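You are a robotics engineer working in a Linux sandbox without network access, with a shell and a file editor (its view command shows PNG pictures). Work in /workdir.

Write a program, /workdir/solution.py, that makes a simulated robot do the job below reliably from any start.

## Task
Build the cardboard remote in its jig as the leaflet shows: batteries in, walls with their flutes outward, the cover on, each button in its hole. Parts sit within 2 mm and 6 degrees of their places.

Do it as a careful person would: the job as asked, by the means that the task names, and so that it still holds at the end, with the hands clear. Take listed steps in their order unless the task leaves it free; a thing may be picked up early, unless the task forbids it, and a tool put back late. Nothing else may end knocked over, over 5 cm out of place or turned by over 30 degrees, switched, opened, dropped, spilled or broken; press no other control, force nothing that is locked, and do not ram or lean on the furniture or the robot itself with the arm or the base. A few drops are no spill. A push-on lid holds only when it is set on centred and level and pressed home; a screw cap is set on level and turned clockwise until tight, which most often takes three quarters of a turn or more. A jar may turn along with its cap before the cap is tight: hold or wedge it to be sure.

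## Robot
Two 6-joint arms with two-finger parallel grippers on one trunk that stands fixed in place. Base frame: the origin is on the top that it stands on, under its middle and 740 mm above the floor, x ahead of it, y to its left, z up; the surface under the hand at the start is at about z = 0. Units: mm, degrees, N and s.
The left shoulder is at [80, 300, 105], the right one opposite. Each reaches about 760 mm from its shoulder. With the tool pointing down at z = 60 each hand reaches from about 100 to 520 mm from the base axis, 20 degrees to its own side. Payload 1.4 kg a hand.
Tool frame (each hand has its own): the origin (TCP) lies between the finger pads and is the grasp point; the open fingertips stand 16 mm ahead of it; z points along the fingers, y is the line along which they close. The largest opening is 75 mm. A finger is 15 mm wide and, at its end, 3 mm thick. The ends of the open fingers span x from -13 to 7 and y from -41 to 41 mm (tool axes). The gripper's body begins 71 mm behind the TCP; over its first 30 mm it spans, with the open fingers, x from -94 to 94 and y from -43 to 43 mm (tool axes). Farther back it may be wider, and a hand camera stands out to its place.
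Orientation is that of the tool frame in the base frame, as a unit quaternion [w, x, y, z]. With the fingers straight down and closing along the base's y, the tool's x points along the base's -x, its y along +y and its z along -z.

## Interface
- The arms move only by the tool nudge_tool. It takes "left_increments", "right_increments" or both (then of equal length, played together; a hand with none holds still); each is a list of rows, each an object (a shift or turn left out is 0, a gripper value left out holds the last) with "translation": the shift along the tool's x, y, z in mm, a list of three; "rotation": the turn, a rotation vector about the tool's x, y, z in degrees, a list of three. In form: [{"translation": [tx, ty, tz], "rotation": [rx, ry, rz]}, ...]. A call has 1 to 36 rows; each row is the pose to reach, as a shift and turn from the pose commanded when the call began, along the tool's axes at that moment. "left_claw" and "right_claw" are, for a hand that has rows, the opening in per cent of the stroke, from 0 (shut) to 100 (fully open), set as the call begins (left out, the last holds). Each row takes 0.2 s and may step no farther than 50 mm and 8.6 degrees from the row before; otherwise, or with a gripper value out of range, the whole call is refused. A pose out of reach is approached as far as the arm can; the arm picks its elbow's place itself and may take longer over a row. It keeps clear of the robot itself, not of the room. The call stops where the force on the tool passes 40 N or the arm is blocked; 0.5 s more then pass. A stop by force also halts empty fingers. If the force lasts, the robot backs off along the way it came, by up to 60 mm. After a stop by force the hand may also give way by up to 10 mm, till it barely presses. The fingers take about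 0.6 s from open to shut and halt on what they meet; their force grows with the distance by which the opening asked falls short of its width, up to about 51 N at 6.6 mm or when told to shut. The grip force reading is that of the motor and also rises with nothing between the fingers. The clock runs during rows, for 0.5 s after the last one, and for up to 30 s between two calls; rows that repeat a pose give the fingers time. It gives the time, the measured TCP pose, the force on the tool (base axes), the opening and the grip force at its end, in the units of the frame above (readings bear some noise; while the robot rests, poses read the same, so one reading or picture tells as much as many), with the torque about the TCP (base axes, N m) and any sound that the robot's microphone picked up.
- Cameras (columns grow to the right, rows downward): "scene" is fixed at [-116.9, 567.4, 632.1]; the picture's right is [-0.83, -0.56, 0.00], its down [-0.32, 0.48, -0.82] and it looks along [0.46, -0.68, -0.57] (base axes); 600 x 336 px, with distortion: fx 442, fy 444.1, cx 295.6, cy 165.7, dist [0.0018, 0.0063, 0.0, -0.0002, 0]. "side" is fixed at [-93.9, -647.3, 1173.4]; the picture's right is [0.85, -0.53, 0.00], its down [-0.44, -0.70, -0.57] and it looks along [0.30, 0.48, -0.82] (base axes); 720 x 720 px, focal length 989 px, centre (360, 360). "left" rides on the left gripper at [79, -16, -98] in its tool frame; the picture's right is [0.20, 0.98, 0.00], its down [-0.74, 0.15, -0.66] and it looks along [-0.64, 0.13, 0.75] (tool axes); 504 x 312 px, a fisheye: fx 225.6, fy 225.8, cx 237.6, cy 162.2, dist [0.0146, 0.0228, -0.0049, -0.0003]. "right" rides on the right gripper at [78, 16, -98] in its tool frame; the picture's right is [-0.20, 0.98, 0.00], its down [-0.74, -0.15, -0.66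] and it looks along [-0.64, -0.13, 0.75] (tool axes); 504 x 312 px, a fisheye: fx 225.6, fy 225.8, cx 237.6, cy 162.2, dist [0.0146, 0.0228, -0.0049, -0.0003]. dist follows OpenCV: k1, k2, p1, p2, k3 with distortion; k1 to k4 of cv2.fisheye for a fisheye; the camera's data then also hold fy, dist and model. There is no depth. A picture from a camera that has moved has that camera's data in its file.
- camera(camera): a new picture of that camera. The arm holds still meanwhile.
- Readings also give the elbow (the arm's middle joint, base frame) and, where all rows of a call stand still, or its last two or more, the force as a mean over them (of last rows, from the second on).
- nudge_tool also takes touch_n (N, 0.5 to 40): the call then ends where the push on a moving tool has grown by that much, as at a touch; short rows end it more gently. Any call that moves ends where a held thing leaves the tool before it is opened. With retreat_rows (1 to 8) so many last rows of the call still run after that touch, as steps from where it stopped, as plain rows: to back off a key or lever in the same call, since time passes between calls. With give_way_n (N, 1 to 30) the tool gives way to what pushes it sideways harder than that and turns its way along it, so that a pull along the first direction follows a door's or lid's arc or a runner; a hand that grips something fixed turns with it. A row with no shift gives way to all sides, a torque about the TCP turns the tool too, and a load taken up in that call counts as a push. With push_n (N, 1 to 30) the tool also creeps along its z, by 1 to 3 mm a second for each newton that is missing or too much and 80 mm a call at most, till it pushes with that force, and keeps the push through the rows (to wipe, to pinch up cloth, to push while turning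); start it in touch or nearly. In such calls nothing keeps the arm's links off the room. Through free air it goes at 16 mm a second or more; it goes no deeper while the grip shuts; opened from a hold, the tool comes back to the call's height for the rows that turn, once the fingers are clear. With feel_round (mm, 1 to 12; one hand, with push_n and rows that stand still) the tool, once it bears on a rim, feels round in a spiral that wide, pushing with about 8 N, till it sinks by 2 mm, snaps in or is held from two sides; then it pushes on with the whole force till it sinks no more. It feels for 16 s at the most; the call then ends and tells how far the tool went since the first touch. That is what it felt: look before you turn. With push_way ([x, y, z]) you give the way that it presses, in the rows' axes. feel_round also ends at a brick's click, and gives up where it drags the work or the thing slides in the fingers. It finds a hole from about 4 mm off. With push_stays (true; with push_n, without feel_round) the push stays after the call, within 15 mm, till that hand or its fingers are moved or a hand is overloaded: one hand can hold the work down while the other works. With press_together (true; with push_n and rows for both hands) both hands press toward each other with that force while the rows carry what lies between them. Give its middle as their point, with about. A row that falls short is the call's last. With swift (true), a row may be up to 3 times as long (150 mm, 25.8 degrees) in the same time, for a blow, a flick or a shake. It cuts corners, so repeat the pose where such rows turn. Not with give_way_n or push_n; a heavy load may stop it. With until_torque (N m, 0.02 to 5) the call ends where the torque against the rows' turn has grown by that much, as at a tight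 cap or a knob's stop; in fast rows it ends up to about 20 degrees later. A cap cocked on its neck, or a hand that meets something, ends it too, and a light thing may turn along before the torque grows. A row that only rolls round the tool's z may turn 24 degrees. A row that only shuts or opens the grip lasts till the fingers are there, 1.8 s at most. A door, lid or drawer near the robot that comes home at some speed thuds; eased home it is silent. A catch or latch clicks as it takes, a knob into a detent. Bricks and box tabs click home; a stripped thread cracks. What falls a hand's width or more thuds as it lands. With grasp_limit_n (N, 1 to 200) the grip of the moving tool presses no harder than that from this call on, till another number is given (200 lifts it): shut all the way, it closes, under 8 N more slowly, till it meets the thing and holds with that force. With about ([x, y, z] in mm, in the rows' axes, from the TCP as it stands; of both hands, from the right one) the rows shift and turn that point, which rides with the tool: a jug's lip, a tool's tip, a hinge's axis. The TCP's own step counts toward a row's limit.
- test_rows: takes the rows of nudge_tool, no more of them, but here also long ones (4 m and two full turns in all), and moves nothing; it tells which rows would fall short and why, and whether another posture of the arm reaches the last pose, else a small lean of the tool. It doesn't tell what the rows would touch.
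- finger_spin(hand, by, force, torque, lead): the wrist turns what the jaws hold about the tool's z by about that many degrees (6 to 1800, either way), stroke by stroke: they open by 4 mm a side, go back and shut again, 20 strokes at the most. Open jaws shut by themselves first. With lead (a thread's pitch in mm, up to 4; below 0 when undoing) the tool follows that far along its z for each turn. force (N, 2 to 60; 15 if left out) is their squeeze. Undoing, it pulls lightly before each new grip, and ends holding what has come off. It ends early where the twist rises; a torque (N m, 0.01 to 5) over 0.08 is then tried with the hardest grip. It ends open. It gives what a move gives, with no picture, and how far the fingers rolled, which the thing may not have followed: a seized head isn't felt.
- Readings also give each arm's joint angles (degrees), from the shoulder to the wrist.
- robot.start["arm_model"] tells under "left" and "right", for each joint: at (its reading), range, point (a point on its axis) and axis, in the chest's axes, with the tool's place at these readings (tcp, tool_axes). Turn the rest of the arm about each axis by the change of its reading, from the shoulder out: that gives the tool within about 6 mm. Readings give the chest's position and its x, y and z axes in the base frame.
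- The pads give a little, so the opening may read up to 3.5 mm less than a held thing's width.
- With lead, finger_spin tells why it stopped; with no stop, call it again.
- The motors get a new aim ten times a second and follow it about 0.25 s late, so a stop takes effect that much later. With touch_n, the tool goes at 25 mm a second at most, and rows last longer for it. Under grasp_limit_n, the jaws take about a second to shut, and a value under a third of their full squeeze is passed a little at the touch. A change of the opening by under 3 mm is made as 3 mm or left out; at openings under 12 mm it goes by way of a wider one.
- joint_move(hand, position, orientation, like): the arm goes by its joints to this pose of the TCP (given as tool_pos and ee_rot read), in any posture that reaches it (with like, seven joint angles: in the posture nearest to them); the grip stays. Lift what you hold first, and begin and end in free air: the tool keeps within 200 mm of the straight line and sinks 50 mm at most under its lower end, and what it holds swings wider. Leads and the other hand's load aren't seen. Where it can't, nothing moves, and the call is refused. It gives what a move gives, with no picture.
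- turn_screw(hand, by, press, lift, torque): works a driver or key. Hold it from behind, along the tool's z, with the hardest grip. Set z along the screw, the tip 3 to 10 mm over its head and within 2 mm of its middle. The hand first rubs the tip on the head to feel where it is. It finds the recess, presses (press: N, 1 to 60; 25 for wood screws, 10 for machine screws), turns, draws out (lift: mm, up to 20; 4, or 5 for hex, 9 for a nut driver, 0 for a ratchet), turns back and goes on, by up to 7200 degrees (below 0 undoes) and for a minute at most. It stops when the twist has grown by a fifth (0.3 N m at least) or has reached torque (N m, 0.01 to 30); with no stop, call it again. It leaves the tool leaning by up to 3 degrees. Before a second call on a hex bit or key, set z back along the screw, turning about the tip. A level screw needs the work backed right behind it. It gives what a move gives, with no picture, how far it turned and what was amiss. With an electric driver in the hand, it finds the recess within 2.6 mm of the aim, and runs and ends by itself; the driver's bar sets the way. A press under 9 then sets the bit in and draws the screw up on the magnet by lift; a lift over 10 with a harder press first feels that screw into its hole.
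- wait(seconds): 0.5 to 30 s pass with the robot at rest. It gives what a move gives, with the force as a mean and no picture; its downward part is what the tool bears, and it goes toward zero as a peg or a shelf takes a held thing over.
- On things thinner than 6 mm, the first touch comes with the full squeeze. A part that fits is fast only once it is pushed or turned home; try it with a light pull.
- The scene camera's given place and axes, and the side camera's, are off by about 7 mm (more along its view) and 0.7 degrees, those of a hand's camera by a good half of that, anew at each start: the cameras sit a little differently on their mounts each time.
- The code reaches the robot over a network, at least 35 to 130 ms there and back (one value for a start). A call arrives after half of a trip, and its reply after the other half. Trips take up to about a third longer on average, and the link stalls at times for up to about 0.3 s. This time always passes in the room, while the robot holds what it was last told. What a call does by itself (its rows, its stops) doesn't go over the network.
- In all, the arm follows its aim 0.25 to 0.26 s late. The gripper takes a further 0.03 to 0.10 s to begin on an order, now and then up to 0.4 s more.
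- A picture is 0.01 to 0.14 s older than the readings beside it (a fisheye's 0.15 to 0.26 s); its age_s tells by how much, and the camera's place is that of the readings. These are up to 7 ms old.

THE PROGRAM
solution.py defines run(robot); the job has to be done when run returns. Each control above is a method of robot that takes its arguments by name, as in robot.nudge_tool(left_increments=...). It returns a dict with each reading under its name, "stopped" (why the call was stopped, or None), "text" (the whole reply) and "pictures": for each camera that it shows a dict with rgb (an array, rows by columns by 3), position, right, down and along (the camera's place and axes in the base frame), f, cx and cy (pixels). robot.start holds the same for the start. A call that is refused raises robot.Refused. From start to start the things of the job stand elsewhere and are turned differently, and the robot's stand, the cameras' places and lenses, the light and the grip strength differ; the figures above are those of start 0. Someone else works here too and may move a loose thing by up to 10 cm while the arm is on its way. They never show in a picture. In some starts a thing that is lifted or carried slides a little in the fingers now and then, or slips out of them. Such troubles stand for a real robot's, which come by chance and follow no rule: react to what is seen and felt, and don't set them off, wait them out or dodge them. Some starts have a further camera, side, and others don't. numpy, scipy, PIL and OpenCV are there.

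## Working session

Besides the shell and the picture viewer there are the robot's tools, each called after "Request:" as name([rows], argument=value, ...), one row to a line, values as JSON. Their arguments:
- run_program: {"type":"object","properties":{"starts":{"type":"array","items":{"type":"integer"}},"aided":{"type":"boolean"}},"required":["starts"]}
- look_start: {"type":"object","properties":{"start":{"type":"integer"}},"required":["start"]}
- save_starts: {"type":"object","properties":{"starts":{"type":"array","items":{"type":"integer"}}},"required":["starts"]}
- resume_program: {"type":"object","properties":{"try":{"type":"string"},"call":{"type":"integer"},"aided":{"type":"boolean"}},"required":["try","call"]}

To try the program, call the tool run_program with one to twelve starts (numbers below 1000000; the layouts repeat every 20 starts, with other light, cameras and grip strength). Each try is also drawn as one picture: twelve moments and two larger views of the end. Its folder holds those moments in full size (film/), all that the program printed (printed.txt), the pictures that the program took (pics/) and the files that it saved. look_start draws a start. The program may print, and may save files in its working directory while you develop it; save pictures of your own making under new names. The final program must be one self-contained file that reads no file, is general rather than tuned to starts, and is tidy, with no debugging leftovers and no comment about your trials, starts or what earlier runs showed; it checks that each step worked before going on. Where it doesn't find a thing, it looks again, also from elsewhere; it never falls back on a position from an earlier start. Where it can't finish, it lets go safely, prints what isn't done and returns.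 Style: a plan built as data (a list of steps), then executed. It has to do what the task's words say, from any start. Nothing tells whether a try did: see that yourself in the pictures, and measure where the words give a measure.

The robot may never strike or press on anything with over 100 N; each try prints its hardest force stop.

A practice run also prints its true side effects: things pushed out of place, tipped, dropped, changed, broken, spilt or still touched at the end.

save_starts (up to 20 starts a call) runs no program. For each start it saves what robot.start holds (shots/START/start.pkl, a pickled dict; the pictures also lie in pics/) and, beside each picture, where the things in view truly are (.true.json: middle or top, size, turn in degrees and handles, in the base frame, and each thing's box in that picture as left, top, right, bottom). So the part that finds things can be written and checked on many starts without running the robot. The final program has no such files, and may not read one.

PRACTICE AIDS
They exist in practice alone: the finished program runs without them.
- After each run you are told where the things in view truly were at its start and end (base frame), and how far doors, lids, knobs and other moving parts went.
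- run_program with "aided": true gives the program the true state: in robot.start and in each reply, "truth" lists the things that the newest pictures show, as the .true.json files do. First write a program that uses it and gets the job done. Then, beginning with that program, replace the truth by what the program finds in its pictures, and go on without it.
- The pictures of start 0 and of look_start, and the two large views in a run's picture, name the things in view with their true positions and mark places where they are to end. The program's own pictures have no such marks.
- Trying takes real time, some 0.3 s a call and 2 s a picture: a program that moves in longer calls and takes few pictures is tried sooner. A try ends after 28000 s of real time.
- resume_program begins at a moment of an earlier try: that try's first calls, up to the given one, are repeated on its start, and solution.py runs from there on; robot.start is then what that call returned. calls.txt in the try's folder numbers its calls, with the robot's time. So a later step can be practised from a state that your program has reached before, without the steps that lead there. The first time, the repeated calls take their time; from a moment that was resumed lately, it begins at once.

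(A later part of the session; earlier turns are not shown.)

```bash
cd /workdir && cat src/32_bench.py src/40_arm.py
```

```text
# ---------------------------------------------------------------- finding the parts

CELL = 2.0
CELLS = np.stack(np.meshgrid(np.arange(-270, 241, CELL), np.arange(-480, 481, CELL), indexing="ij"), -1)
LEAFLET_X, LEAFLET_SLOPE = 149.0, np.tan(np.radians(30))
STANDS = {"wall": 8.0, "cover": 12.0, "battery": 2.0}
SHIFTS = 1.3 * np.array(list(itertools.product(range(-3, 4), range(-3, 4), [0])))
LIKELY, SURE = 0.22, 0.42


class Thing:
    """A part, and its pose while that is known."""

    def __init__(self, shape):
        self.shape = shape
        self.frame = None
        self.score = 0.0  # dev
        self.seated = False
        self.failed = []

    def failures(self, arm, take):
        """How often this arm has failed with it from about this pose."""
        return sum(transfer.arm is arm and np.abs(gap(transfer.take, take)).max() < 14 for transfer in self.failed)


def tilt_of(frame):
    return np.degrees(np.arccos(np.clip(frame[2, 2], -1, 1)))


def beyond_mat(points):
    """How far outside the mat's edge these points are, along x and y; 0 on the mat."""
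    return points[..., :2] - np.clip(points[..., :2], (MAT_X[0], MAT_Y[0]), (MAT_X[1], MAT_Y[1]))


def well_on_mat(points, margin):
    return ~beyond_mat(points + margin * np.sign(points)).any(-1)


def best_views(views, shape, frame):
    """The nearest views that have a good part of the shape in sight."""
    pixels = [view.project(carry(frame, shape.points)) for view in views]
    seeing = [view for view, pixel in zip(views, pixels) if (view.shows(pixel) * sample(view.clear, pixel)).mean() > 0.35]
    return sorted(seeing, key=lambda view: np.linalg.norm(view.eye - frame[:3, 3]))[:3 if shape.kind in HOLES else 7]


def is_mat_edge(shape, frame, score):
    """Whether what half looks like a wall is just the mat's edge."""
    return shape.kind == "wall" and score < SURE and not well_on_mat(frame[:3, 3], 15)


def attitudes(shape):
    """The ways in which a shape can rest on a level top."""
    step = 15 if shape.half.max() < 40 else 3
    rests = [((0, 0, 0), shape.period)]
    if shape.kind in HOLES:
        rests += [((90, 0, 0), 360), ((180, 0, 0), shape.period)] + [((0, 90, 0), 360)] * (shape is BAR)
    if shape.kind == "wall":
        rests += [((90, 0, 0), 180)]
    return [pose(turn=(0, 0, yaw)) @ pose(turn=tip) for tip, period in rests for yaw in range(0, period, step)]


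def rest_height(shape, turn):
    """How high a part's middle is over the mat; some kinds come on stands."""
    return shape.depth(turn) + STANDS.get(shape.kind, 0.0) * (tilt_of(turn) < 10)


def blob_filter(points):
    """A filter that answers to a patch like these points, seen from above, with nothing like it around."""
    radius = int(np.abs(points[:, :2]).max() / CELL) + 5
    patch = np.zeros((2 * radius + 1,) * 2, np.uint8)
    cv2.fillConvexPoly(patch, cv2.convexHull(np.round(points[:, 1::-1] / CELL + radius).astype(np.int32)), 1)
    rim = cv2.dilate(patch, np.ones((9, 9), np.uint8)) - cv2.dilate(patch, np.ones((5, 5), np.uint8))
    return (patch / patch.sum() - rim / rim.sum()).astype(np.float32)


class Bench:
    """What is known about the things on the table."""

    def __init__(self, things):
        self.things = things
        self.leaflet = (-240.0, 240.0)
        self.stands = [(pose((0, 0, 11)), np.array([39, 115, 3.5])), (pose((0, -25.2, 18)), np.array([20.5, 71.3, 3.2]))]

    def first(self, shape):
        return next(thing for thing in self.things if thing.shape is shape)

    def note_leaflet(self, views):
        """Finds the leaflet's side edges."""
        row = int((LEAFLET_X + 18 - CELLS[0, 0, 0]) / CELL)
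        bare = CELLS[row, self.colour_maps(views)[10.0][PAINTS.index("card"), row] > 0.7, 1]
        self.leaflet = (bare[bare < -150].max(initial=-260.0) - 5, bare[bare > 150].min(initial=260.0) + 5)

    def beside_leaflet(self, points):
        return np.maximum(self.leaflet[0] - points[..., 1], points[..., 1] - self.leaflet[1])

    def clearance(self, points, boxes):
        """How far the nearest of these points is from table, mat, leaflet, stands and boxes."""
        mat = np.maximum(points[:, 2] - MAT_Z, np.linalg.norm(beyond_mat(points), axis=1))
        leaflet = np.maximum(0.87 * (LEAFLET_X + LEAFLET_SLOPE * points[:, 2] - points[:, 0]), self.beside_leaflet(points))
        apart = [(np.abs(carry(inverse(frame), points)) - half).max(1).min() for frame, half in boxes + self.stands]
        return min(points[:, 2].min(), mat.min(), leaflet.min() - 3, *apart)

    def note_stands(self):
        """Adds the stands under the parts to the jig and the pad, as things to keep clear of."""
        for thing in self.known():
            blocks = {"wall": [((0, 0, -12), (0.85 * thing.shape.half[0], 9, 4))],
                      "cover": [((0, y, -8), (21, 6, 6)) for y in (-70, 70)],
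                      "battery": [((x, 0, -4), (4, 9, 4)) for x in (-16, 16)]}.get(thing.shape.kind, [])
            self.stands += [(thing.frame @ pose(place), np.array(half)) for place, half in blocks]

    def known(self, without=None):
        return [thing for thing in self.things if thing.frame is not None and thing is not without]

    def boxes(self, place, reach, without=None):
        """The things near a place, as (pose, half size)."""
        return [(thing.frame, thing.shape.half) for thing in self.known(without) if thing.shape is not BASE
                and (np.abs(carry(inverse(thing.frame), place)) < thing.shape.half + reach).all()]

    def floor(self, points, without=None):
        """The height of what a thing would rest on at these points."""
        height = np.where(beyond_mat(points).any(-1), 0.0, MAT_Z)
        for thing in self.known(without):
            if thing.shape in (BASE, COVER):
                local = (points[..., :2] - thing.frame[:2, 3]) @ thing.frame[:2, :2]
                top = thing.frame[2, 3] + thing.shape.half[2]
                height = np.where((np.abs(local) < thing.shape.half[:2]).all(-1), np.maximum(height, top), height)
        return height

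    def colour_maps(self, views):
        """Maps of the colours at the heights of standing and of lying parts."""
        floor, maps = self.floor(CELLS), {}
        for height in (10.0, 17.0, 25.0):
            points = np.dstack([CELLS, floor + height])
            total, weight = np.zeros((len(HUES),) + floor.shape, np.float32), np.full(floor.shape, 0.02, np.float32)
            for view in views:
                nearness = 200 ** 2 / ((points - view.eye) ** 2).sum(2)
                seen = nearness > 0.3
                pixels = view.project(points[seen])
                share = nearness[seen] ** 2 * view.shows(pixels) * sample(view.clear, pixels)
                total[:, seen] += share * np.stack([sample(colour, pixels) for colour in paint_maps(view)[:len(HUES)]])
                weight[seen] += share
            maps[height] = total / weight
        return maps

    def guesses(self, thing, maps):
        """For each of the likeliest places of a thing, the poses that it might have there."""
        shape = thing.shape
        free = np.ones(CELLS.shape[:2], np.uint8)
        for other in self.known(thing):
            if other.shape.colour == shape.colour or (other.shape is BASE and PAINTS[shape.colour] == "grey"):
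                points = other.shape.points * (1, 4 if other.shape.kind == "wall" else 1, 1)
                cells = np.round((carry(other.frame, points)[:, :2] - CELLS[0, 0]) / CELL)
                cv2.fillConvexPoly(free, cv2.convexHull(cells[:, ::-1].astype(np.int32)), 0)
        free = cv2.erode(free, np.ones((3, 3), np.uint8))
        inside = well_on_mat(CELLS, np.array([25, 10]))
        turns, answers = attitudes(shape), []
        for turn in turns:
            painted = carry(turn, shape.points[shape.paints == shape.colour])
            top = rest_height(shape, turn) + 0.6 * painted[:, 2].max()
            colours = maps[min(maps, key=lambda height: abs(height - top))]
            answers.append(cv2.filter2D(colours[shape.colour] * free, -1, blob_filter(painted)))
            if shape.kind == "wall":
                answers[-1] += 0.7 * cv2.filter2D((colours[shape.colour] + colours[PAINTS.index("card")]) * free * inside,
                                                  -1, blob_filter(carry(turn, shape.points * (1, 2.5, 1))))
        before_leaflet = np.where(self.beside_leaflet(CELLS) < 15, (LEAFLET_X - CELLS[..., 0]) / 25, 1)
        answers = np.stack(answers) * (cv2.erode(free, np.ones((5, 5), np.uint8)) * np.clip(before_leaflet, 0, 1))
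        best = answers.max(0)
        for _ in range(7):
            peak = np.unravel_index(best.argmax(), best.shape)
            distance = np.linalg.norm(CELLS - CELLS[peak], axis=2)
            nearby = answers[:, distance < 9]
            poses = []
            for index in np.argsort(-nearby.max(1))[:8 if shape.half.max() > 40 else 70]:
                if nearby[index].max() > max(0.6 * best[peak], 0.04):
                    poses += self.resting(thing, turns[index], CELLS[distance < 9][nearby[index].argmax()])
            best[distance < 10 + 0.7 * shape.half.max()] = 0
            if poses:
                yield poses

    def resting(self, thing, turn, place):
        """The poses in which a thing may rest at a place: on the top there, in its stand, or over the mat's edge."""
        poses = [moved(turn, (*place, self.floor(place, thing) + rest_height(thing.shape, turn)))]
        outward = beyond_mat(place * 1.02)
        if tilt_of(turn) < 10 and thing.shape.kind in HOLES and 0 < np.linalg.norm(outward) < 25:
            tip = 28 * np.cross((0, 0, 1), (*unit(outward), 0))
            poses.append(moved(turn, (*(place - 3 * unit(outward)), 15.5), tip))
        return poses

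    def settle(self, thing, views, poses):
        """The pose near one of these that fits the views best, and its match."""
        shape, place = thing.shape, poses[0][:3, 3]
        boxes = self.boxes(place, shape.half.max() + 15, thing)
        scores = np.array([match(views, shape, frame, boxes, SHIFTS) for frame in poses])
        results = []
        for index in np.argsort(-scores.max(1))[:4]:
            guess = moved(poses[index], SHIFTS[scores[index].argmax()])
            frame, score = fit(views, shape, guess, self.freedom(thing, guess), boxes)
            results.append((frame, (score + colour_match(views, shape, frame)) / 2))
        return max(results, key=lambda result: result[1])

    def freedom(self, thing, frame):
        """How far a resting thing's pose may be from a guess."""
        if thing.shape.kind not in HOLES:
            return 5, 5, 1, 0.3, 0.3, 10
        if tilt_of(frame) < 10:
            return 5, 5, 0.05, 0.1, 0.1, 0.1 if thing.shape.kind == "round" else 20
        return 5, 5, 0.3, 2, 2, 20

    def refit(self, thing, views, guess, spread):
        """The pose within some millimetres of the guess at which the views show a thing, and its match."""
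        boxes = self.boxes(guess[:3, 3], thing.shape.half.max() + 15, thing)
        scores = match(views, thing.shape, guess, boxes, SHIFTS) - 0.02 * np.linalg.norm(SHIFTS, axis=1)
        return fit(views, thing.shape, guess, spread, boxes, moved(guess, SHIFTS[scores.argmax()]))

    def is_taken(self, thing, frame):
        """Whether another known thing is where this one would be."""
        points, margin = carry(frame, thing.shape.points), 10 if thing.shape.kind == "wall" else 0
        return any((np.abs(carry(inverse(box), points)) < half + margin).all(1).mean() > 0.3
                   for box, half in self.boxes(frame[:3, 3], 110, thing))

    def search(self, things, views):
        """Looks for these things all over the views."""
        for thing in things:
            thing.frame = None
        maps = self.colour_maps(views)
        for least, thing in itertools.product((SURE, LIKELY), things):
            for poses in self.guesses(thing, maps) if thing.frame is None else ():
                frame, score = self.settle(thing, best_views(views, thing.shape, poses[0]), poses)
                TRACE.append((thing.shape.kind, frame[:3, 3].round().tolist(), round(tilt_of(frame)), round(float(score), 2)))  # dev
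                if score > least and not self.is_taken(thing, frame) and not is_mat_edge(thing.shape, frame, score):
                    thing.frame, least = frame, score
                    thing.score = score  # dev
                if least > SURE:
                    break


TRACE = []  # dev
# ---------------------------------------------------------------- the arms

JOINTS = [0, 1, 3, 4, 5, 6]
# Swinging the joints' aims to and fro by this much frees them from their friction while the tool hardly moves.
SHAKE = np.array([0.6, 1.2, -1.1, 0.9, 0.8, 0.8])
BACKLASH = np.array([0.15, 0.04, 0.04, 0.06, 0.12, 0.15])
LOCAL_ERROR = 0.12
TRAVEL_Z = 90.0
FOLDED = 122.0  # the elbow's angle beyond which the hand can meet its own arm


class Arm:
    """One arm: its kinematics, its commands, and a running estimate of how far its readings are off."""

    def __init__(self, robot, hand):
        self.robot, self.hand = robot, hand
        self.side = 1 if hand == "left" else -1
        model = robot.start["arm_model"][hand]
        chest = np.array(robot.start["chest position"], float)
        self.rest = np.array(model["at"], float)[JOINTS]
        self.limits = np.array(model["range"], float)[JOINTS]
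        self.pivots = np.array(model["point"], float)[JOINTS] + chest
        self.axes = unit(np.array(model["axis"], float)[JOINTS])
        self.rest_tool = pose(np.array(model["tcp"]) + chest, turn_of(np.array(model["tool_axes"]).T))
        self.mount = MOUNTS[hand]
        self.base = np.eye(4)
        # The joints' fixed offsets, their offsets near this posture, the links' sag, and the base's shift and yaw.
        self.errors = np.zeros(19)
        self.doubt = np.diag(np.r_[[1.5] * 6, [LOCAL_ERROR] * 6, [0.5] * 3, 15, 15, 1, 3] ** 2)
        self.seen_at = self.rest
        self.aim = self.sent = None
        self.droop = np.zeros(6)  # how far from their aims the joints come to rest in free air
        self.shaken = False
        self.note(robot.start)

    # -- kinematics, in the robot's base frame

    def forward(self, angles):
        """The tool's pose at these joint angles, and its change (shift, turn) per degree of each joint."""
        frame, axes, pivots = np.eye(4), [], []
        for axis, pivot, angle in zip(self.axes, self.pivots, angles - self.rest):
            axes.append(frame[:3, :3] @ axis)
            pivots.append(carry(frame, pivot))
            joint = pose(turn=axis * angle)
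            joint[:3, 3] = pivot - joint[:3, :3] @ pivot
            frame = frame @ joint
        tool, axes = frame @ self.rest_tool, np.array(axes)
        return tool, np.vstack([np.radians(np.cross(axes, tool[:3, 3] - np.array(pivots))).T, axes.T])

    def solve(self, goal, angles):
        """The joint angles near the given ones that put the tool at the goal, or None."""
        for _ in range(25):
            tool, slope = self.forward(angles)
            error = gap(goal, tool)
            if np.abs(error).max() < 2e-3:
                return angles
            step = np.linalg.solve(slope.T @ slope + 1e-4 * np.eye(6), slope.T @ error)
            angles = angles + step * min(1.0, 25 / np.abs(step).max())
        return None

    # -- true poses, in the kit's frame

    def offset_terms(self, angles):
        """How the first fifteen error terms add to each joint's angle."""
        upper, fore, hand = np.sin(np.radians(np.cumsum(angles[1:4])))
        sag = np.zeros((6, 3))
        sag[1:4] = np.diag([upper + 0.6 * fore + 0.2 * hand - 1, fore + 0.3 * hand - 1, hand])
        return np.hstack([np.eye(6), np.eye(6), sag])

    def true_base(self):
        return moved(self.base, self.errors[15:18], (0, 0, self.errors[18]))

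    def tool_at(self, angles):
        return self.true_base() @ self.forward(angles + self.offset_terms(angles) @ self.errors[:15])[0]

    def angles_for(self, goal, near=None, margin=2.0):
        """The readings at which the tool truly is at the goal, or None if that is out of reach."""
        local = inverse(self.true_base()) @ goal
        if near is None:
            near = self.rest.copy()
            bearing = heading(local[:3, 3] - 45 * local[:3, 0] - 165 * local[:3, 2] - self.pivots[0])
            near[0] = bearing * self.axes[0, 2]
            near[5] = wrapped(heading(-local[:3, 0]) - bearing) * np.sign(self.axes[5, 2])
        angles = self.solve(local, near)
        if angles is None:
            return None
        angles = angles - self.offset_terms(angles - self.errors[:6]) @ self.errors[:15]
        inside = (angles > self.limits[:, 0] + margin) & (angles < self.limits[:, 1] - margin)
        return angles if inside.all() and angles[2] > 18 + 4 * margin else None

    def learn(self, tool, loaded=False, squares=2):
        """Takes in a pose of the tool that the grid gave, and returns it shifted by the likeliest whole squares.

        It returns None for a pose that is too unlikely. A loaded arm bends, and teaches nothing.
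        """
        keep = np.ones(19)
        keep[6:12] = np.exp(-np.linalg.norm(self.angles - self.seen_at) / 80)
        self.errors *= keep
        self.doubt = self.doubt * np.outer(keep, keep) + np.diag((1 - keep ** 2) * LOCAL_ERROR ** 2)
        self.seen_at = self.angles
        expected, base = self.tool_at(self.angles), self.true_base()
        by_joint = np.kron(np.eye(2), base[:3, :3]) @ self.forward(self.angles)[1]
        by_yaw = np.r_[np.radians(np.cross((0, 0, 1), expected[:3, 3] - base[:3, 3])), 0, 0, 1]
        slope = np.c_[by_joint @ self.offset_terms(self.angles), np.eye(6)[:, :3], by_yaw]
        play = by_joint * BACKLASH * (0.4 if self.shaken else 1.0)
        spread = slope @ self.doubt @ slope.T + play @ play.T + np.diag([0.08] * 3 + [0.05] * 3) ** 2
        shifts = GRID * np.array([(x, y, 0, 0, 0, 0) for x, y in itertools.product(range(-squares, squares + 1), repeat=2)])
        news = gap(tool, expected) + shifts
        surprise = (news @ np.linalg.inv(spread + np.diag([1.5] * 3 + [0.5] * 3) ** 2) * news).sum(1)
        best = surprise.argmin()
        if surprise[best] > 30:
            return None
        if not loaded:
            gain = self.doubt @ slope.T @ np.linalg.inv(spread)
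            self.errors += gain @ news[best]
            self.doubt -= gain @ slope @ self.doubt
        return moved(tool, shifts[best, :3])

    # -- sensing

    def note(self, reply):
        w, x, y, z = reply[self.hand + "_ee_rot"]
        self.reading = pose(reply[self.hand + "_tool_pos"], Rotation.from_quat([x, y, z, w]).as_rotvec(degrees=True))
        coarse = np.array(reply[self.hand + "_joint angles"], float)[JOINTS]
        fine = self.solve(self.reading, coarse)
        self.angles = coarse if fine is None else fine
        self.width = float(reply[self.hand + "_gripper_width"])
        self.tool = self.tool_at(self.angles)

    def picture(self):
        return self.robot.camera(camera=self.hand)["pictures"][self.hand]

    def view_of(self, picture):
        view = View(picture, self.tool @ self.mount)
        view.clear = clear_of_hand(view, self.tool, self.width)
        view.width = self.width
        return view

    def look(self, loaded=False, wide=False):
        """A new view; it also tells where the tool truly is. In a wide one the mat's outline is used too."""
        view = self.view_of(self.picture())
        place_by_grid(view)
        squares = 0 if wide and view.on_grid and place_on_mat(view) else 2
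        tool = self.learn(view.frame @ inverse(self.mount), loaded, squares) if view.on_grid else None
        view.on_grid = tool is not None
        view.tool = self.tool = tool if view.on_grid else self.tool
        view.frame = view.tool @ self.mount
        return view

    def find_itself(self):
        """Finds how the camera sits on the hand, and where the robot stands beside the mat."""
        self.take_aim()
        shots = [(self.picture(), self.width)]
        for x, y, yaw in ((240, 260, 30), (270, 200, 50), (220, 300, 0), (300, 120, 70)):
            self.travel(tool_pose((x, self.side * y, 130), -self.side * yaw), 75)
            shots.append((self.picture(), self.width))
            self.set_fingers(45)
            shots.append((self.picture(), self.width))
            self.mount, share = find_mount(self.hand, shots)
            view = self.view_of(shots[-1][0])
            view.frame = moved(view.frame, (-340, -40, 0))
            place_by_grid(view)
            say('mount', gap(self.mount, MOUNTS[self.hand]), share, view.on_grid)  # dev
            if share > 0.4 and view.on_grid and place_on_mat(view):
                tool = view.frame @ inverse(self.mount)
                self.base = pose(gap(tool, self.tool)[:3] * (1, 1, 0))
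                self.learn(tool, squares=0)
                self.tool = self.tool_at(self.angles)
                return
        raise Trouble(f"the {self.hand} camera does not find the mat")

    # -- moving

    def take_aim(self):
        """Sets the commanded pose, from which all rows count, to a known one: the present reading."""
        angles = np.clip(self.angles, self.limits[:, 0] + 2, self.limits[:, 1] - 2)
        tool = self.forward(angles)[0]
        x, y, z, w = Rotation.from_matrix(tool[:3, :3]).as_quat()
        self.aim = self.sent = angles
        try:
            self.note(self.robot.joint_move(hand=self.hand, position=tool[:3, 3].tolist(), orientation=[w, x, y, z],
                                            like=np.insert(angles, 2, 0.0).tolist()))
        except self.robot.Refused:
            self.aim = self.sent = self.angles

    def rows(self, orders):
        """These joint angles as the rows of a call."""
        back = inverse(self.forward(self.sent)[0])
        steps = [back @ self.forward(angles)[0] for angles in orders]
        return {self.hand + "_increments": [{"translation": step[:3, 3].tolist(), "rotation": turn_of(step).tolist()}
                                            for step in steps]}

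    def is_near_body(self, angles):
        return angles[2] > FOLDED or np.linalg.norm(self.forward(angles)[0][:2, 3]) < 210

    def meets_body(self, path):
        """Whether the arm would meet the robot's body on its way through these joint angles."""
        if not any(map(self.is_near_body, path)):
            return False
        orders = path[::-1 - len(path) // 36][::-1]
        return "body" in self.robot.test_rows(**self.rows(orders))["text"]

    def is_cramped(self, angles):
        """Whether this posture is too near the robot's body to work in."""
        unfolded = np.r_[angles[0], self.rest[1:]]
        return self.meets_body([*np.linspace(self.aim, np.r_[self.aim[0], self.rest[1:]], 4),
                                *np.linspace(unfolded, angles + (0, -1, 3, 0, 0, 0), 8)])

    def play(self, path, opening=None, **options):
        """Goes through these joint angles, one a row."""
        if opening is not None:
            options[self.hand + "_claw"] = float(np.clip(opening / 0.75, 0, 100))
        for first in range(0, len(path), 36):
            orders = np.clip(path[first:first + 36] - self.droop, self.limits[:, 0] + 0.3, self.limits[:, 1] - 0.3)
            reply = self.robot.nudge_tool(**self.rows(orders), **options)
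            self.note(reply)
            self.aim, self.sent, options = path[first + len(orders) - 1], orders[-1], {}
            if reply["stopped"] or "out of reach" in reply["text"]:
                self.take_aim()
                raise Trouble(f"the {self.hand} arm was stopped: {reply['stopped'] or 'out of reach'}")

    def through(self, goals, start=None):
        """The joint angles for these poses, one after the other."""
        path = [self.aim if start is None else start]
        for goal in goals:
            path.append(self.angles_for(goal, path[-1], margin=0.5))
            if path[-1] is None:
                raise Trouble(f"the {self.hand} arm does not reach that far")
        return path[1:]

    def line(self, goal, stride, start=None):
        """Joint angles along the straight way to the goal, a stride apart."""
        origin = self.tool_at(self.aim if start is None else start)
        way = gap(goal, origin)
        count = int(max(np.linalg.norm(way[:3]) / stride, np.linalg.norm(way[3:]) / min(7.5, 1.5 * stride))) + 1
        return self.through([moved(origin, share * way[:3], share * way[3:])
                             for share in np.arange(1, count + 1) / count], start)

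    def hoisted(self, angles, height):
        """These angles, with the shoulder alone turned to bring the tool to that height."""
        angles = angles.copy()
        for _ in range(2):
            angles[1] += (height - self.tool_at(angles)[2, 3]) / self.forward(angles)[1][2, 1]
        return angles

    def paced(self, way, stride):
        """Rows along a way given in joint angles: a stride apart, and closer at both ends."""
        tools = [self.forward(angles)[0] for angles in way]
        steps = np.array([gap(after, before) for before, after in zip(tools[:-1], tools[1:])])
        rows = np.r_[0, np.maximum(np.linalg.norm(steps[:, :3], axis=1) / stride,
                                   np.linalg.norm(steps[:, 3:], axis=1) / 7.5).cumsum()]
        count = int(rows[-1]) + 3
        speeds = np.minimum(np.minimum(np.arange(1, count + 1), np.arange(count, 0, -1)), 3)
        marks = rows[-1] * speeds.cumsum() / speeds.sum()
        return list(np.stack([np.interp(marks, rows, joint) for joint in np.transpose(way)], 1))

    def swing(self, goal, stride):
        """Joint angles on a way up to the travelling height, over, and down to the goal."""
        last = self.angles_for(goal, margin=0.5)
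        heights = np.linspace(max(self.tool_at(self.aim)[2, 3], TRAVEL_Z), max(goal[2, 3], TRAVEL_Z), 25)
        for fold in (180, FOLDED, FOLDED - 20) if last is not None else ():
            over = np.minimum(np.linspace(self.aim, last, 25), (180, 180, fold, 180, 180, 180))
            path = self.paced([self.aim, self.hoisted(self.aim, heights[0]), *map(self.hoisted, over, heights),
                               self.hoisted(last, heights[-1]), last], stride)
            if not self.meets_body(path):
                return path
        raise Trouble(f"the {self.hand} arm cannot get there")

    def shaking(self, path, fade, strength=1.3):
        """The path with a shake laid over it that dies away over so many further rows."""
        sizes = np.r_[np.full(len(path), strength), np.linspace(strength, 0.5, fade), 0.0, 0.0]
        path = list(path) + [path[-1]] * (fade + 2)
        return [angles + SHAKE * size * (-1) ** row for row, (angles, size) in enumerate(zip(path, sizes))]

    def travel(self, goal, opening=None):
        self.play(self.swing(goal, 30), opening)
        self.shaken = False
        if np.abs(self.angles - self.aim).max() > 4:
            self.take_aim()

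    def arrive(self, goal, stride=30.0, opening=None):
        """Travels to a goal in free air and comes to rest exactly there."""
        path = self.swing(raised(goal, 8), stride)
        self.play(path + self.shaking(self.line(goal, 3, path[-1]), 10), opening)
        self.shaken = True
        if np.abs(self.angles - self.aim).max() > 3:
            self.take_aim()
            raise Trouble(f"the {self.hand} arm did not get to where it was sent")
        self.droop = np.clip(self.droop + 0.25 * np.clip(self.angles - self.aim, -0.3, 0.3), -0.5, 0.5)

    def rise(self, height):
        """Goes up without any shake."""
        self.play(list(np.linspace(self.aim, self.hoisted(self.aim, self.tool_at(self.aim)[2, 3] + height), 8)[1:]))
        self.shaken = False

    def creep(self, goal, stride=1.0, fade=8):
        """Goes slowly and exactly to the goal, shaking all the way."""
        self.play(self.shaking(self.line(goal, stride), fade))
        self.shaken = True

    def set_fingers(self, opening, force=None):
        options = {} if force is None else {"grasp_limit_n": force}
        self.play([self.aim] * (2 if force is None else 5), opening, **options)
```

```bash
cd /workdir && cat src/50_grips.py src/70_plan.py exp/devlog.py exp/main.py
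```

```text
# ---------------------------------------------------------------- choosing a grip

LEANS = (-35.0, 45.0)
UP = np.array([0.0, 0.0, 1.0])


class Handling(NamedTuple):
    """How a kind of part is gripped and put in."""
    headings: tuple  # the hand's headings in the part's frame
    spots: tuple  # the points of the part that may lie between the pads
    force: float
    rim: float  # the height over its seat at which it can catch on the seat's rim
    release: float  # the height over its seat at which it is let go


def button_handling(step):
    return Handling(tuple(range(0, 360, step)), ((0, 0, 8), (0, 0, 4)), 12, 14.1, 4.5)


HANDLING = {"battery": Handling((0, 180), ((0, 0, 2),), 15, 4.5, 0),
            "wall": Handling((0, 180), ((0, 0, 5), (10, 0, 5), (-10, 0, 5)), 20, TABS, 0),
            "cover": Handling((90, 270), ((0, 0, -1), (0, -20, -1), (0, -40, -1)), 14, 5.0, 0),
            "arrow": button_handling(30), "round": button_handling(30),
            "square": button_handling(90), "bar": button_handling(90)}


class Transfer(NamedTuple):
    """One way to take a thing and put it down elsewhere."""
    cost: float
    thing: Thing
    arm: Arm
    width: float
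    take: np.ndarray  # the tool's pose as it takes the thing
    goal: np.ndarray  # the thing's pose as it is let go


@functools.cache
def hand_points(opening):
    """Points all over the fingers, the gripper's body and the camera, in the tool's frame."""
    sections = np.concatenate([np.linspace(lower, upper, 5) for lower, upper in zip(FINGER_SECTIONS, FINGER_SECTIONS[1:])])
    fingers = [(x, side * (y + opening / 2), z) for z, back, pad, outer in sections for side in (1, -1)
               for x in np.linspace(back, FINGER_FRONT, int(3 - back / 6)) for y in (pad, outer)]
    body = itertools.product(np.linspace(-94, 10, 9), np.linspace(-60, 60, 11), (-71, -101))
    camera = itertools.product((68, 80, 92), np.linspace(-30, 30, 7), (-87, -110))
    return np.array([*fingers, *body, *camera])


def lean_of(tool):
    return np.degrees(np.arctan2(-tool[2, 0], -tool[2, 2]))


def grips(thing):
    """The tool's poses in the thing's frame that suit how it lies, each with its width and a cost."""
    shape, handling = thing.shape, HANDLING[thing.shape.kind]
    up = thing.frame[2, :3]
    turned = shape.kind in ("round", "arrow")
    tipped = tilt_of(thing.frame) > 10
    first = heading(up) if turned and tipped else 0
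    for yaw, angle in itertools.product(handling.headings, range(-180, 180, 5)):
        turn = tool_pose((0, 0, 0), first + yaw, angle)
        lean = lean_of(thing.frame @ turn)
        if LEANS[0] - 1 < lean < LEANS[1] + 1 and abs(up @ turn[:3, 1]) < 0.55 and (tipped or angle % 10 == 0 or abs(angle) > 30):
            width = 2 * (shape.half[0] if turned else np.abs(turn[:3, 1]) @ shape.half)
            for (rank, spot), lift in itertools.product(enumerate(handling.spots), (0, 2, 4) if tipped else (0, 1.2, 2.4)):
                cost = abs(lean) + 0.3 * width + 6 * rank + 2 * lift + 40 * abs(up @ turn[:3, 1])
                yield moved(turn, spot + lift * up) @ pose((0, 0, -11)), width, cost


class Planner:
    """Finds the easiest way to bring a thing to one of several poses."""

    def __init__(self, arms, bench):
        self.arms, self.bench = arms, bench
        self.memory = {}

    def is_free(self, thing, tool, opening):
        """Whether the open hand has room here."""
        key = (thing, np.round(tool, 2).tobytes(), opening)
        if key not in self.memory:
            points = carry(tool, hand_points(opening))
            self.memory[key] = self.bench.clearance(points, self.bench.boxes(tool[:3, 3], 120, thing)) > 0.7
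        return self.memory[key]

    def strain(self, arm, tool):
        """How awkward this pose is for the arm; infinite if it is out of reach."""
        key = (arm, np.round(tool, 2).tobytes())
        if key not in self.memory:
            across = -arm.side * carry(inverse(arm.true_base()), tool[:3, 3])[1]
            angles = arm.angles_for(tool, margin=2.5) if across < 200 else None
            self.memory[key] = np.inf
            if angles is not None and arm.angles_for(raised(tool, 32), angles, margin=1.5) is not None:
                self.memory[key] = 0.05 * abs(angles[5]) + max(72 - angles[2], 0) ** 2 / 30 + 0.04 * max(across, 0)
        return self.memory[key]

    def is_cramped(self, arm, tool):
        """Whether the robot's own body is in the way of this pose."""
        angles = arm.angles_for(tool, margin=0.5)
        if angles is None:
            return True
        key = (arm, np.round(angles / 2).tobytes())
        if key not in self.memory:
            self.memory[key] = arm.is_near_body(angles) and arm.is_cramped(angles)
        return self.memory[key]

    def options(self, thing, goals, slack):
        """Transfers to these goals, which the thing may miss by a tilt of up to slack; reach and room unchecked."""
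        choices = list(grips(thing))
        for goal in goals:
            turning = np.linalg.norm(gap(goal, thing.frame)[3:]) * (0.02 if thing.shape.kind in HOLES else 0.5)
            for grip, width, cost in choices:
                put = goal @ grip
                lean = lean_of(put)
                for tilt in range(0, slack + 1, 6) if abs(put[2, 1]) < 0.1 else ():
                    eased = lean - np.sign(lean) * tilt
                    if LEANS[0] - 1 < eased < LEANS[1] + 1 and tilt <= abs(lean):
                        tilted = moved(goal, turn=np.sign(lean) * tilt * put[:3, 1]) if tilt else goal
                        tilted = raised(tilted, thing.shape.depth(tilted) - thing.shape.depth(goal))
                        yield cost + abs(eased) + 1.5 * tilt + turning, thing, grip, width, tilted

    def best(self, things, goals, slack=0, release=0.0):
        """The cheapest transfer of one of these things to one of these poses, or None."""
        best = None
        options = [option for thing in things for option in self.options(thing, goals, slack)]
        for cost, thing, grip, width, goal in sorted(options, key=lambda option: option[0]):
            if best and cost >= best.cost:
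                break
            take, put = thing.frame @ grip, goal @ grip
            if self.is_free(thing, take, width + 7) and self.is_free(thing, raised(put, release), width + 4):
                cost += 15 * (not self.is_free(thing, take, width + 16))
                for arm in self.arms:
                    total = cost + self.strain(arm, take) + 30 * thing.failures(arm, take)
                    total += self.strain(arm, put) if total < np.inf else 0
                    if total < (best.cost if best else np.inf) and not any(self.is_cramped(arm, at) for at in (take, put)):
                        best = Transfer(total, thing, arm, width, take, goal)
        return best

    def spots(self, thing):
        """Free places on the mat, well within the arms' reach."""
        ahead = self.arms[0].true_base()[:2, 3] + (270, 0)
        places = np.array(list(itertools.product(range(-140, 61, 20), range(-300, 301, 20))), float)
        boxes = self.bench.boxes(np.zeros(3), 600, thing) + self.bench.stands
        room = np.min([(np.abs((places - frame[:2, 3]) @ frame[:2, :2]) - half[:2]).max(1) for frame, half in boxes], 0)
        room -= min(thing.shape.half.max(), 30)
        for wish in (ahead + (0, 80 * np.sign(thing.frame[1, 3])), ahead, thing.frame[:2, 3]):
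            costs = np.where(room > 12, np.linalg.norm(places - wish, axis=1) - 3 * np.minimum(room, 50), np.inf)
            if costs.min() < np.inf:
                room[np.linalg.norm(places - places[costs.argmin()], axis=1) < 45] = 0
                yield places[costs.argmin()]

    def relay(self, thing):
        """A transfer to a free place where the thing stands, or else lies, better than now; or None."""
        shape = thing.shape
        upright = [pose(turn=(0, 0, yaw)) for yaw in range(0, 360, 30 if shape.kind in ("round", "arrow") else 90)]
        if tilt_of(thing.frame) > 135:
            lying = [pose(turn=(side, 0, 0)) @ turn for side in (90, -90) for turn in upright]
        else:
            level = moved(thing.frame, -thing.frame[:3, 3], (90 - tilt_of(thing.frame)) * unit(np.cross(UP, thing.frame[:3, 2])))
            lying = [moved(level, turn=(0, 0, yaw - heading(level[:3, 2]))) for yaw in (90, -90)]
        for turns, place in itertools.product((upright, lying)[:1 + (shape.kind in HOLES)], list(self.spots(thing))):
            transfer = self.best([thing], [moved(turn, (*place, MAT_Z + shape.depth(turn))) for turn in turns], 18, 0.5)
            if transfer:
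                return transfer
        return None


# ---------------------------------------------------------------- the plan, as the leaflet shows it

BATTERIES = [Seat("far battery", BATTERY, BASE, (10.3, 69.5, 5.2), -90),
             Seat("near battery", BATTERY, BASE, (-10.3, 69.5, 5.2), -90)]
WALLS = [Seat("far long wall", LONG_WALL, BASE, (24.3, 0, 8.2), 90),
         Seat("near long wall", LONG_WALL, BASE, (-24.3, 0, 8.2), -90),
         Seat("short wall by the pad", SHORT_WALL, BASE, (0, -100.3, 8.2), 0),
         Seat("short wall by the batteries", SHORT_WALL, BASE, (0, 100.3, 8.2), 180)]
LID = Seat("cover", COVER, BASE, (0, 0, 18.4), 0)
BUTTONS = [Seat(name, shape, COVER, (*HOLES[shape.kind][index], -1.9), 90) for name, shape, index in (
    ("arrow button", ARROW, 0), ("white round button", WHITE_ROUND, 0), ("red round button", RED_ROUND, 1),
    ("blue button", SQUARES["blue"], 0), ("yellow button", SQUARES["yellow"], 1),
    ("green button", SQUARES["green"], 2), ("orange button", SQUARES["orange"], 3),
    ("near bar button", BAR, 0), ("far bar button", BAR, 1))]



def placings(seats):
    return [(f"put in the {seat.name}", Job.place, (seat,)) for seat in seats]


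# Each step: what it is called, the action, and the action's arguments.
PLAN = [
    ("find the jig and the parts", Job.survey, ()),
    *placings(BATTERIES),
    ("check the batteries", Job.check, (BATTERIES,)),
    *placings(WALLS[:2]),
    ("check the long walls", Job.check, (WALLS[:2],)),
    *placings(WALLS[2:]),
    ("check all walls", Job.check, (WALLS,)),
    *placings([LID]),
    ("check the cover", Job.check, ([LID] + WALLS,)),
    *placings(BUTTONS),
    ("check the whole remote", Job.check, ([LID] + WALLS + BUTTONS,)),
    ("take the hands away", Job.withdraw, ()),
]


def run(robot):
    job = Job(robot, [seat.shape for seat in BATTERIES + WALLS + [LID] + BUTTONS])
    for index, (name, action, arguments) in enumerate(PLAN):
        try:
            action(job, *arguments)
        except (Trouble, robot.Refused) as trouble:
            print(f"Could not {name}: {trouble}.")
            print("Not done: " + "; ".join(step[0] for step in PLAN[index:-1]) + ".")
            with contextlib.suppress(Trouble, robot.Refused):
                job.withdraw()
            return
    print("The remote is built.")
# ---- dev logging (not part of the final program)
import pickle, time, traceback
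np.set_printoptions(precision=2, suppress=True, linewidth=200)
LOG=[]; VIEWS=[]; TEXT=[]
def say(*a):
    TEXT.append(f'[{len(LOG)} v{len(VIEWS)-1} t{CLOCK[0]:.0f}] '+' '.join(str(x) for x in a))
CLOCK=[0]
class Spy:
    def __init__(s,r): s.r=r; s.start=r.start; s.Refused=r.Refused; s.truth=r.start.get('truth')
    def __getattr__(s,n):
        def f(**k):
            r=getattr(s.r,n)(**k); CLOCK[0]=r.get('t',CLOCK[0])
            LOG.append((n,{a:(len(b) if 'incr' in a else b) for a,b in k.items()},{a:b for a,b in r.items() if a not in('pictures','text')}))
            if r.get('truth'): s.truth=r['truth']
            extra=[f'{a}: {r[a]}' for a in r if a not in s.start and a not in('taken','truth') and 'joints allow' not in a and 'mean' not in a]
            if extra or r['stopped']: say('REPLY',n,r['stopped'],extra)
            return r
        return f
_look=Arm.look
def _spy_look(self,*a,**k):
    before=self.tool; v=_look(self,*a,**k)
    VIEWS.append(dict(hand=self.hand,rgb=v.rgb.astype(np.uint8),frame=v.frame,tool=v.tool,width=v.width,on_grid=v.on_grid,call=len(LOG),before=before,angles=self.angles,aim=self.aim,shaken=self.shaken,loaded=bool(a or k)))
    return v
Arm.look=_spy_look
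def dump():
    for v in VIEWS: v['png']=cv2.imencode('.png',v.pop('rgb'))[1]
    pickle.dump(LOG,open('log.pkl','wb')); open('say.txt','w').write('\n'.join(TEXT)+'\n')
    for i in range(0,len(VIEWS),40): pickle.dump(VIEWS[i:i+40],open(f'views{i//40:02d}.pkl','wb'))

def brief(F): return None if F is None else f'{F[:3,3].round(1)} yaw {heading(F[:3,0]):.0f} tilt {tilt_of(F):.0f}'
_run=run
def run(robot):
    robot=Spy(robot)
    try: _run(robot)
    except Exception: say(traceback.format_exc()); print(traceback.format_exc()[-600:])
    say('END cpu',time.process_time()); dump()
```

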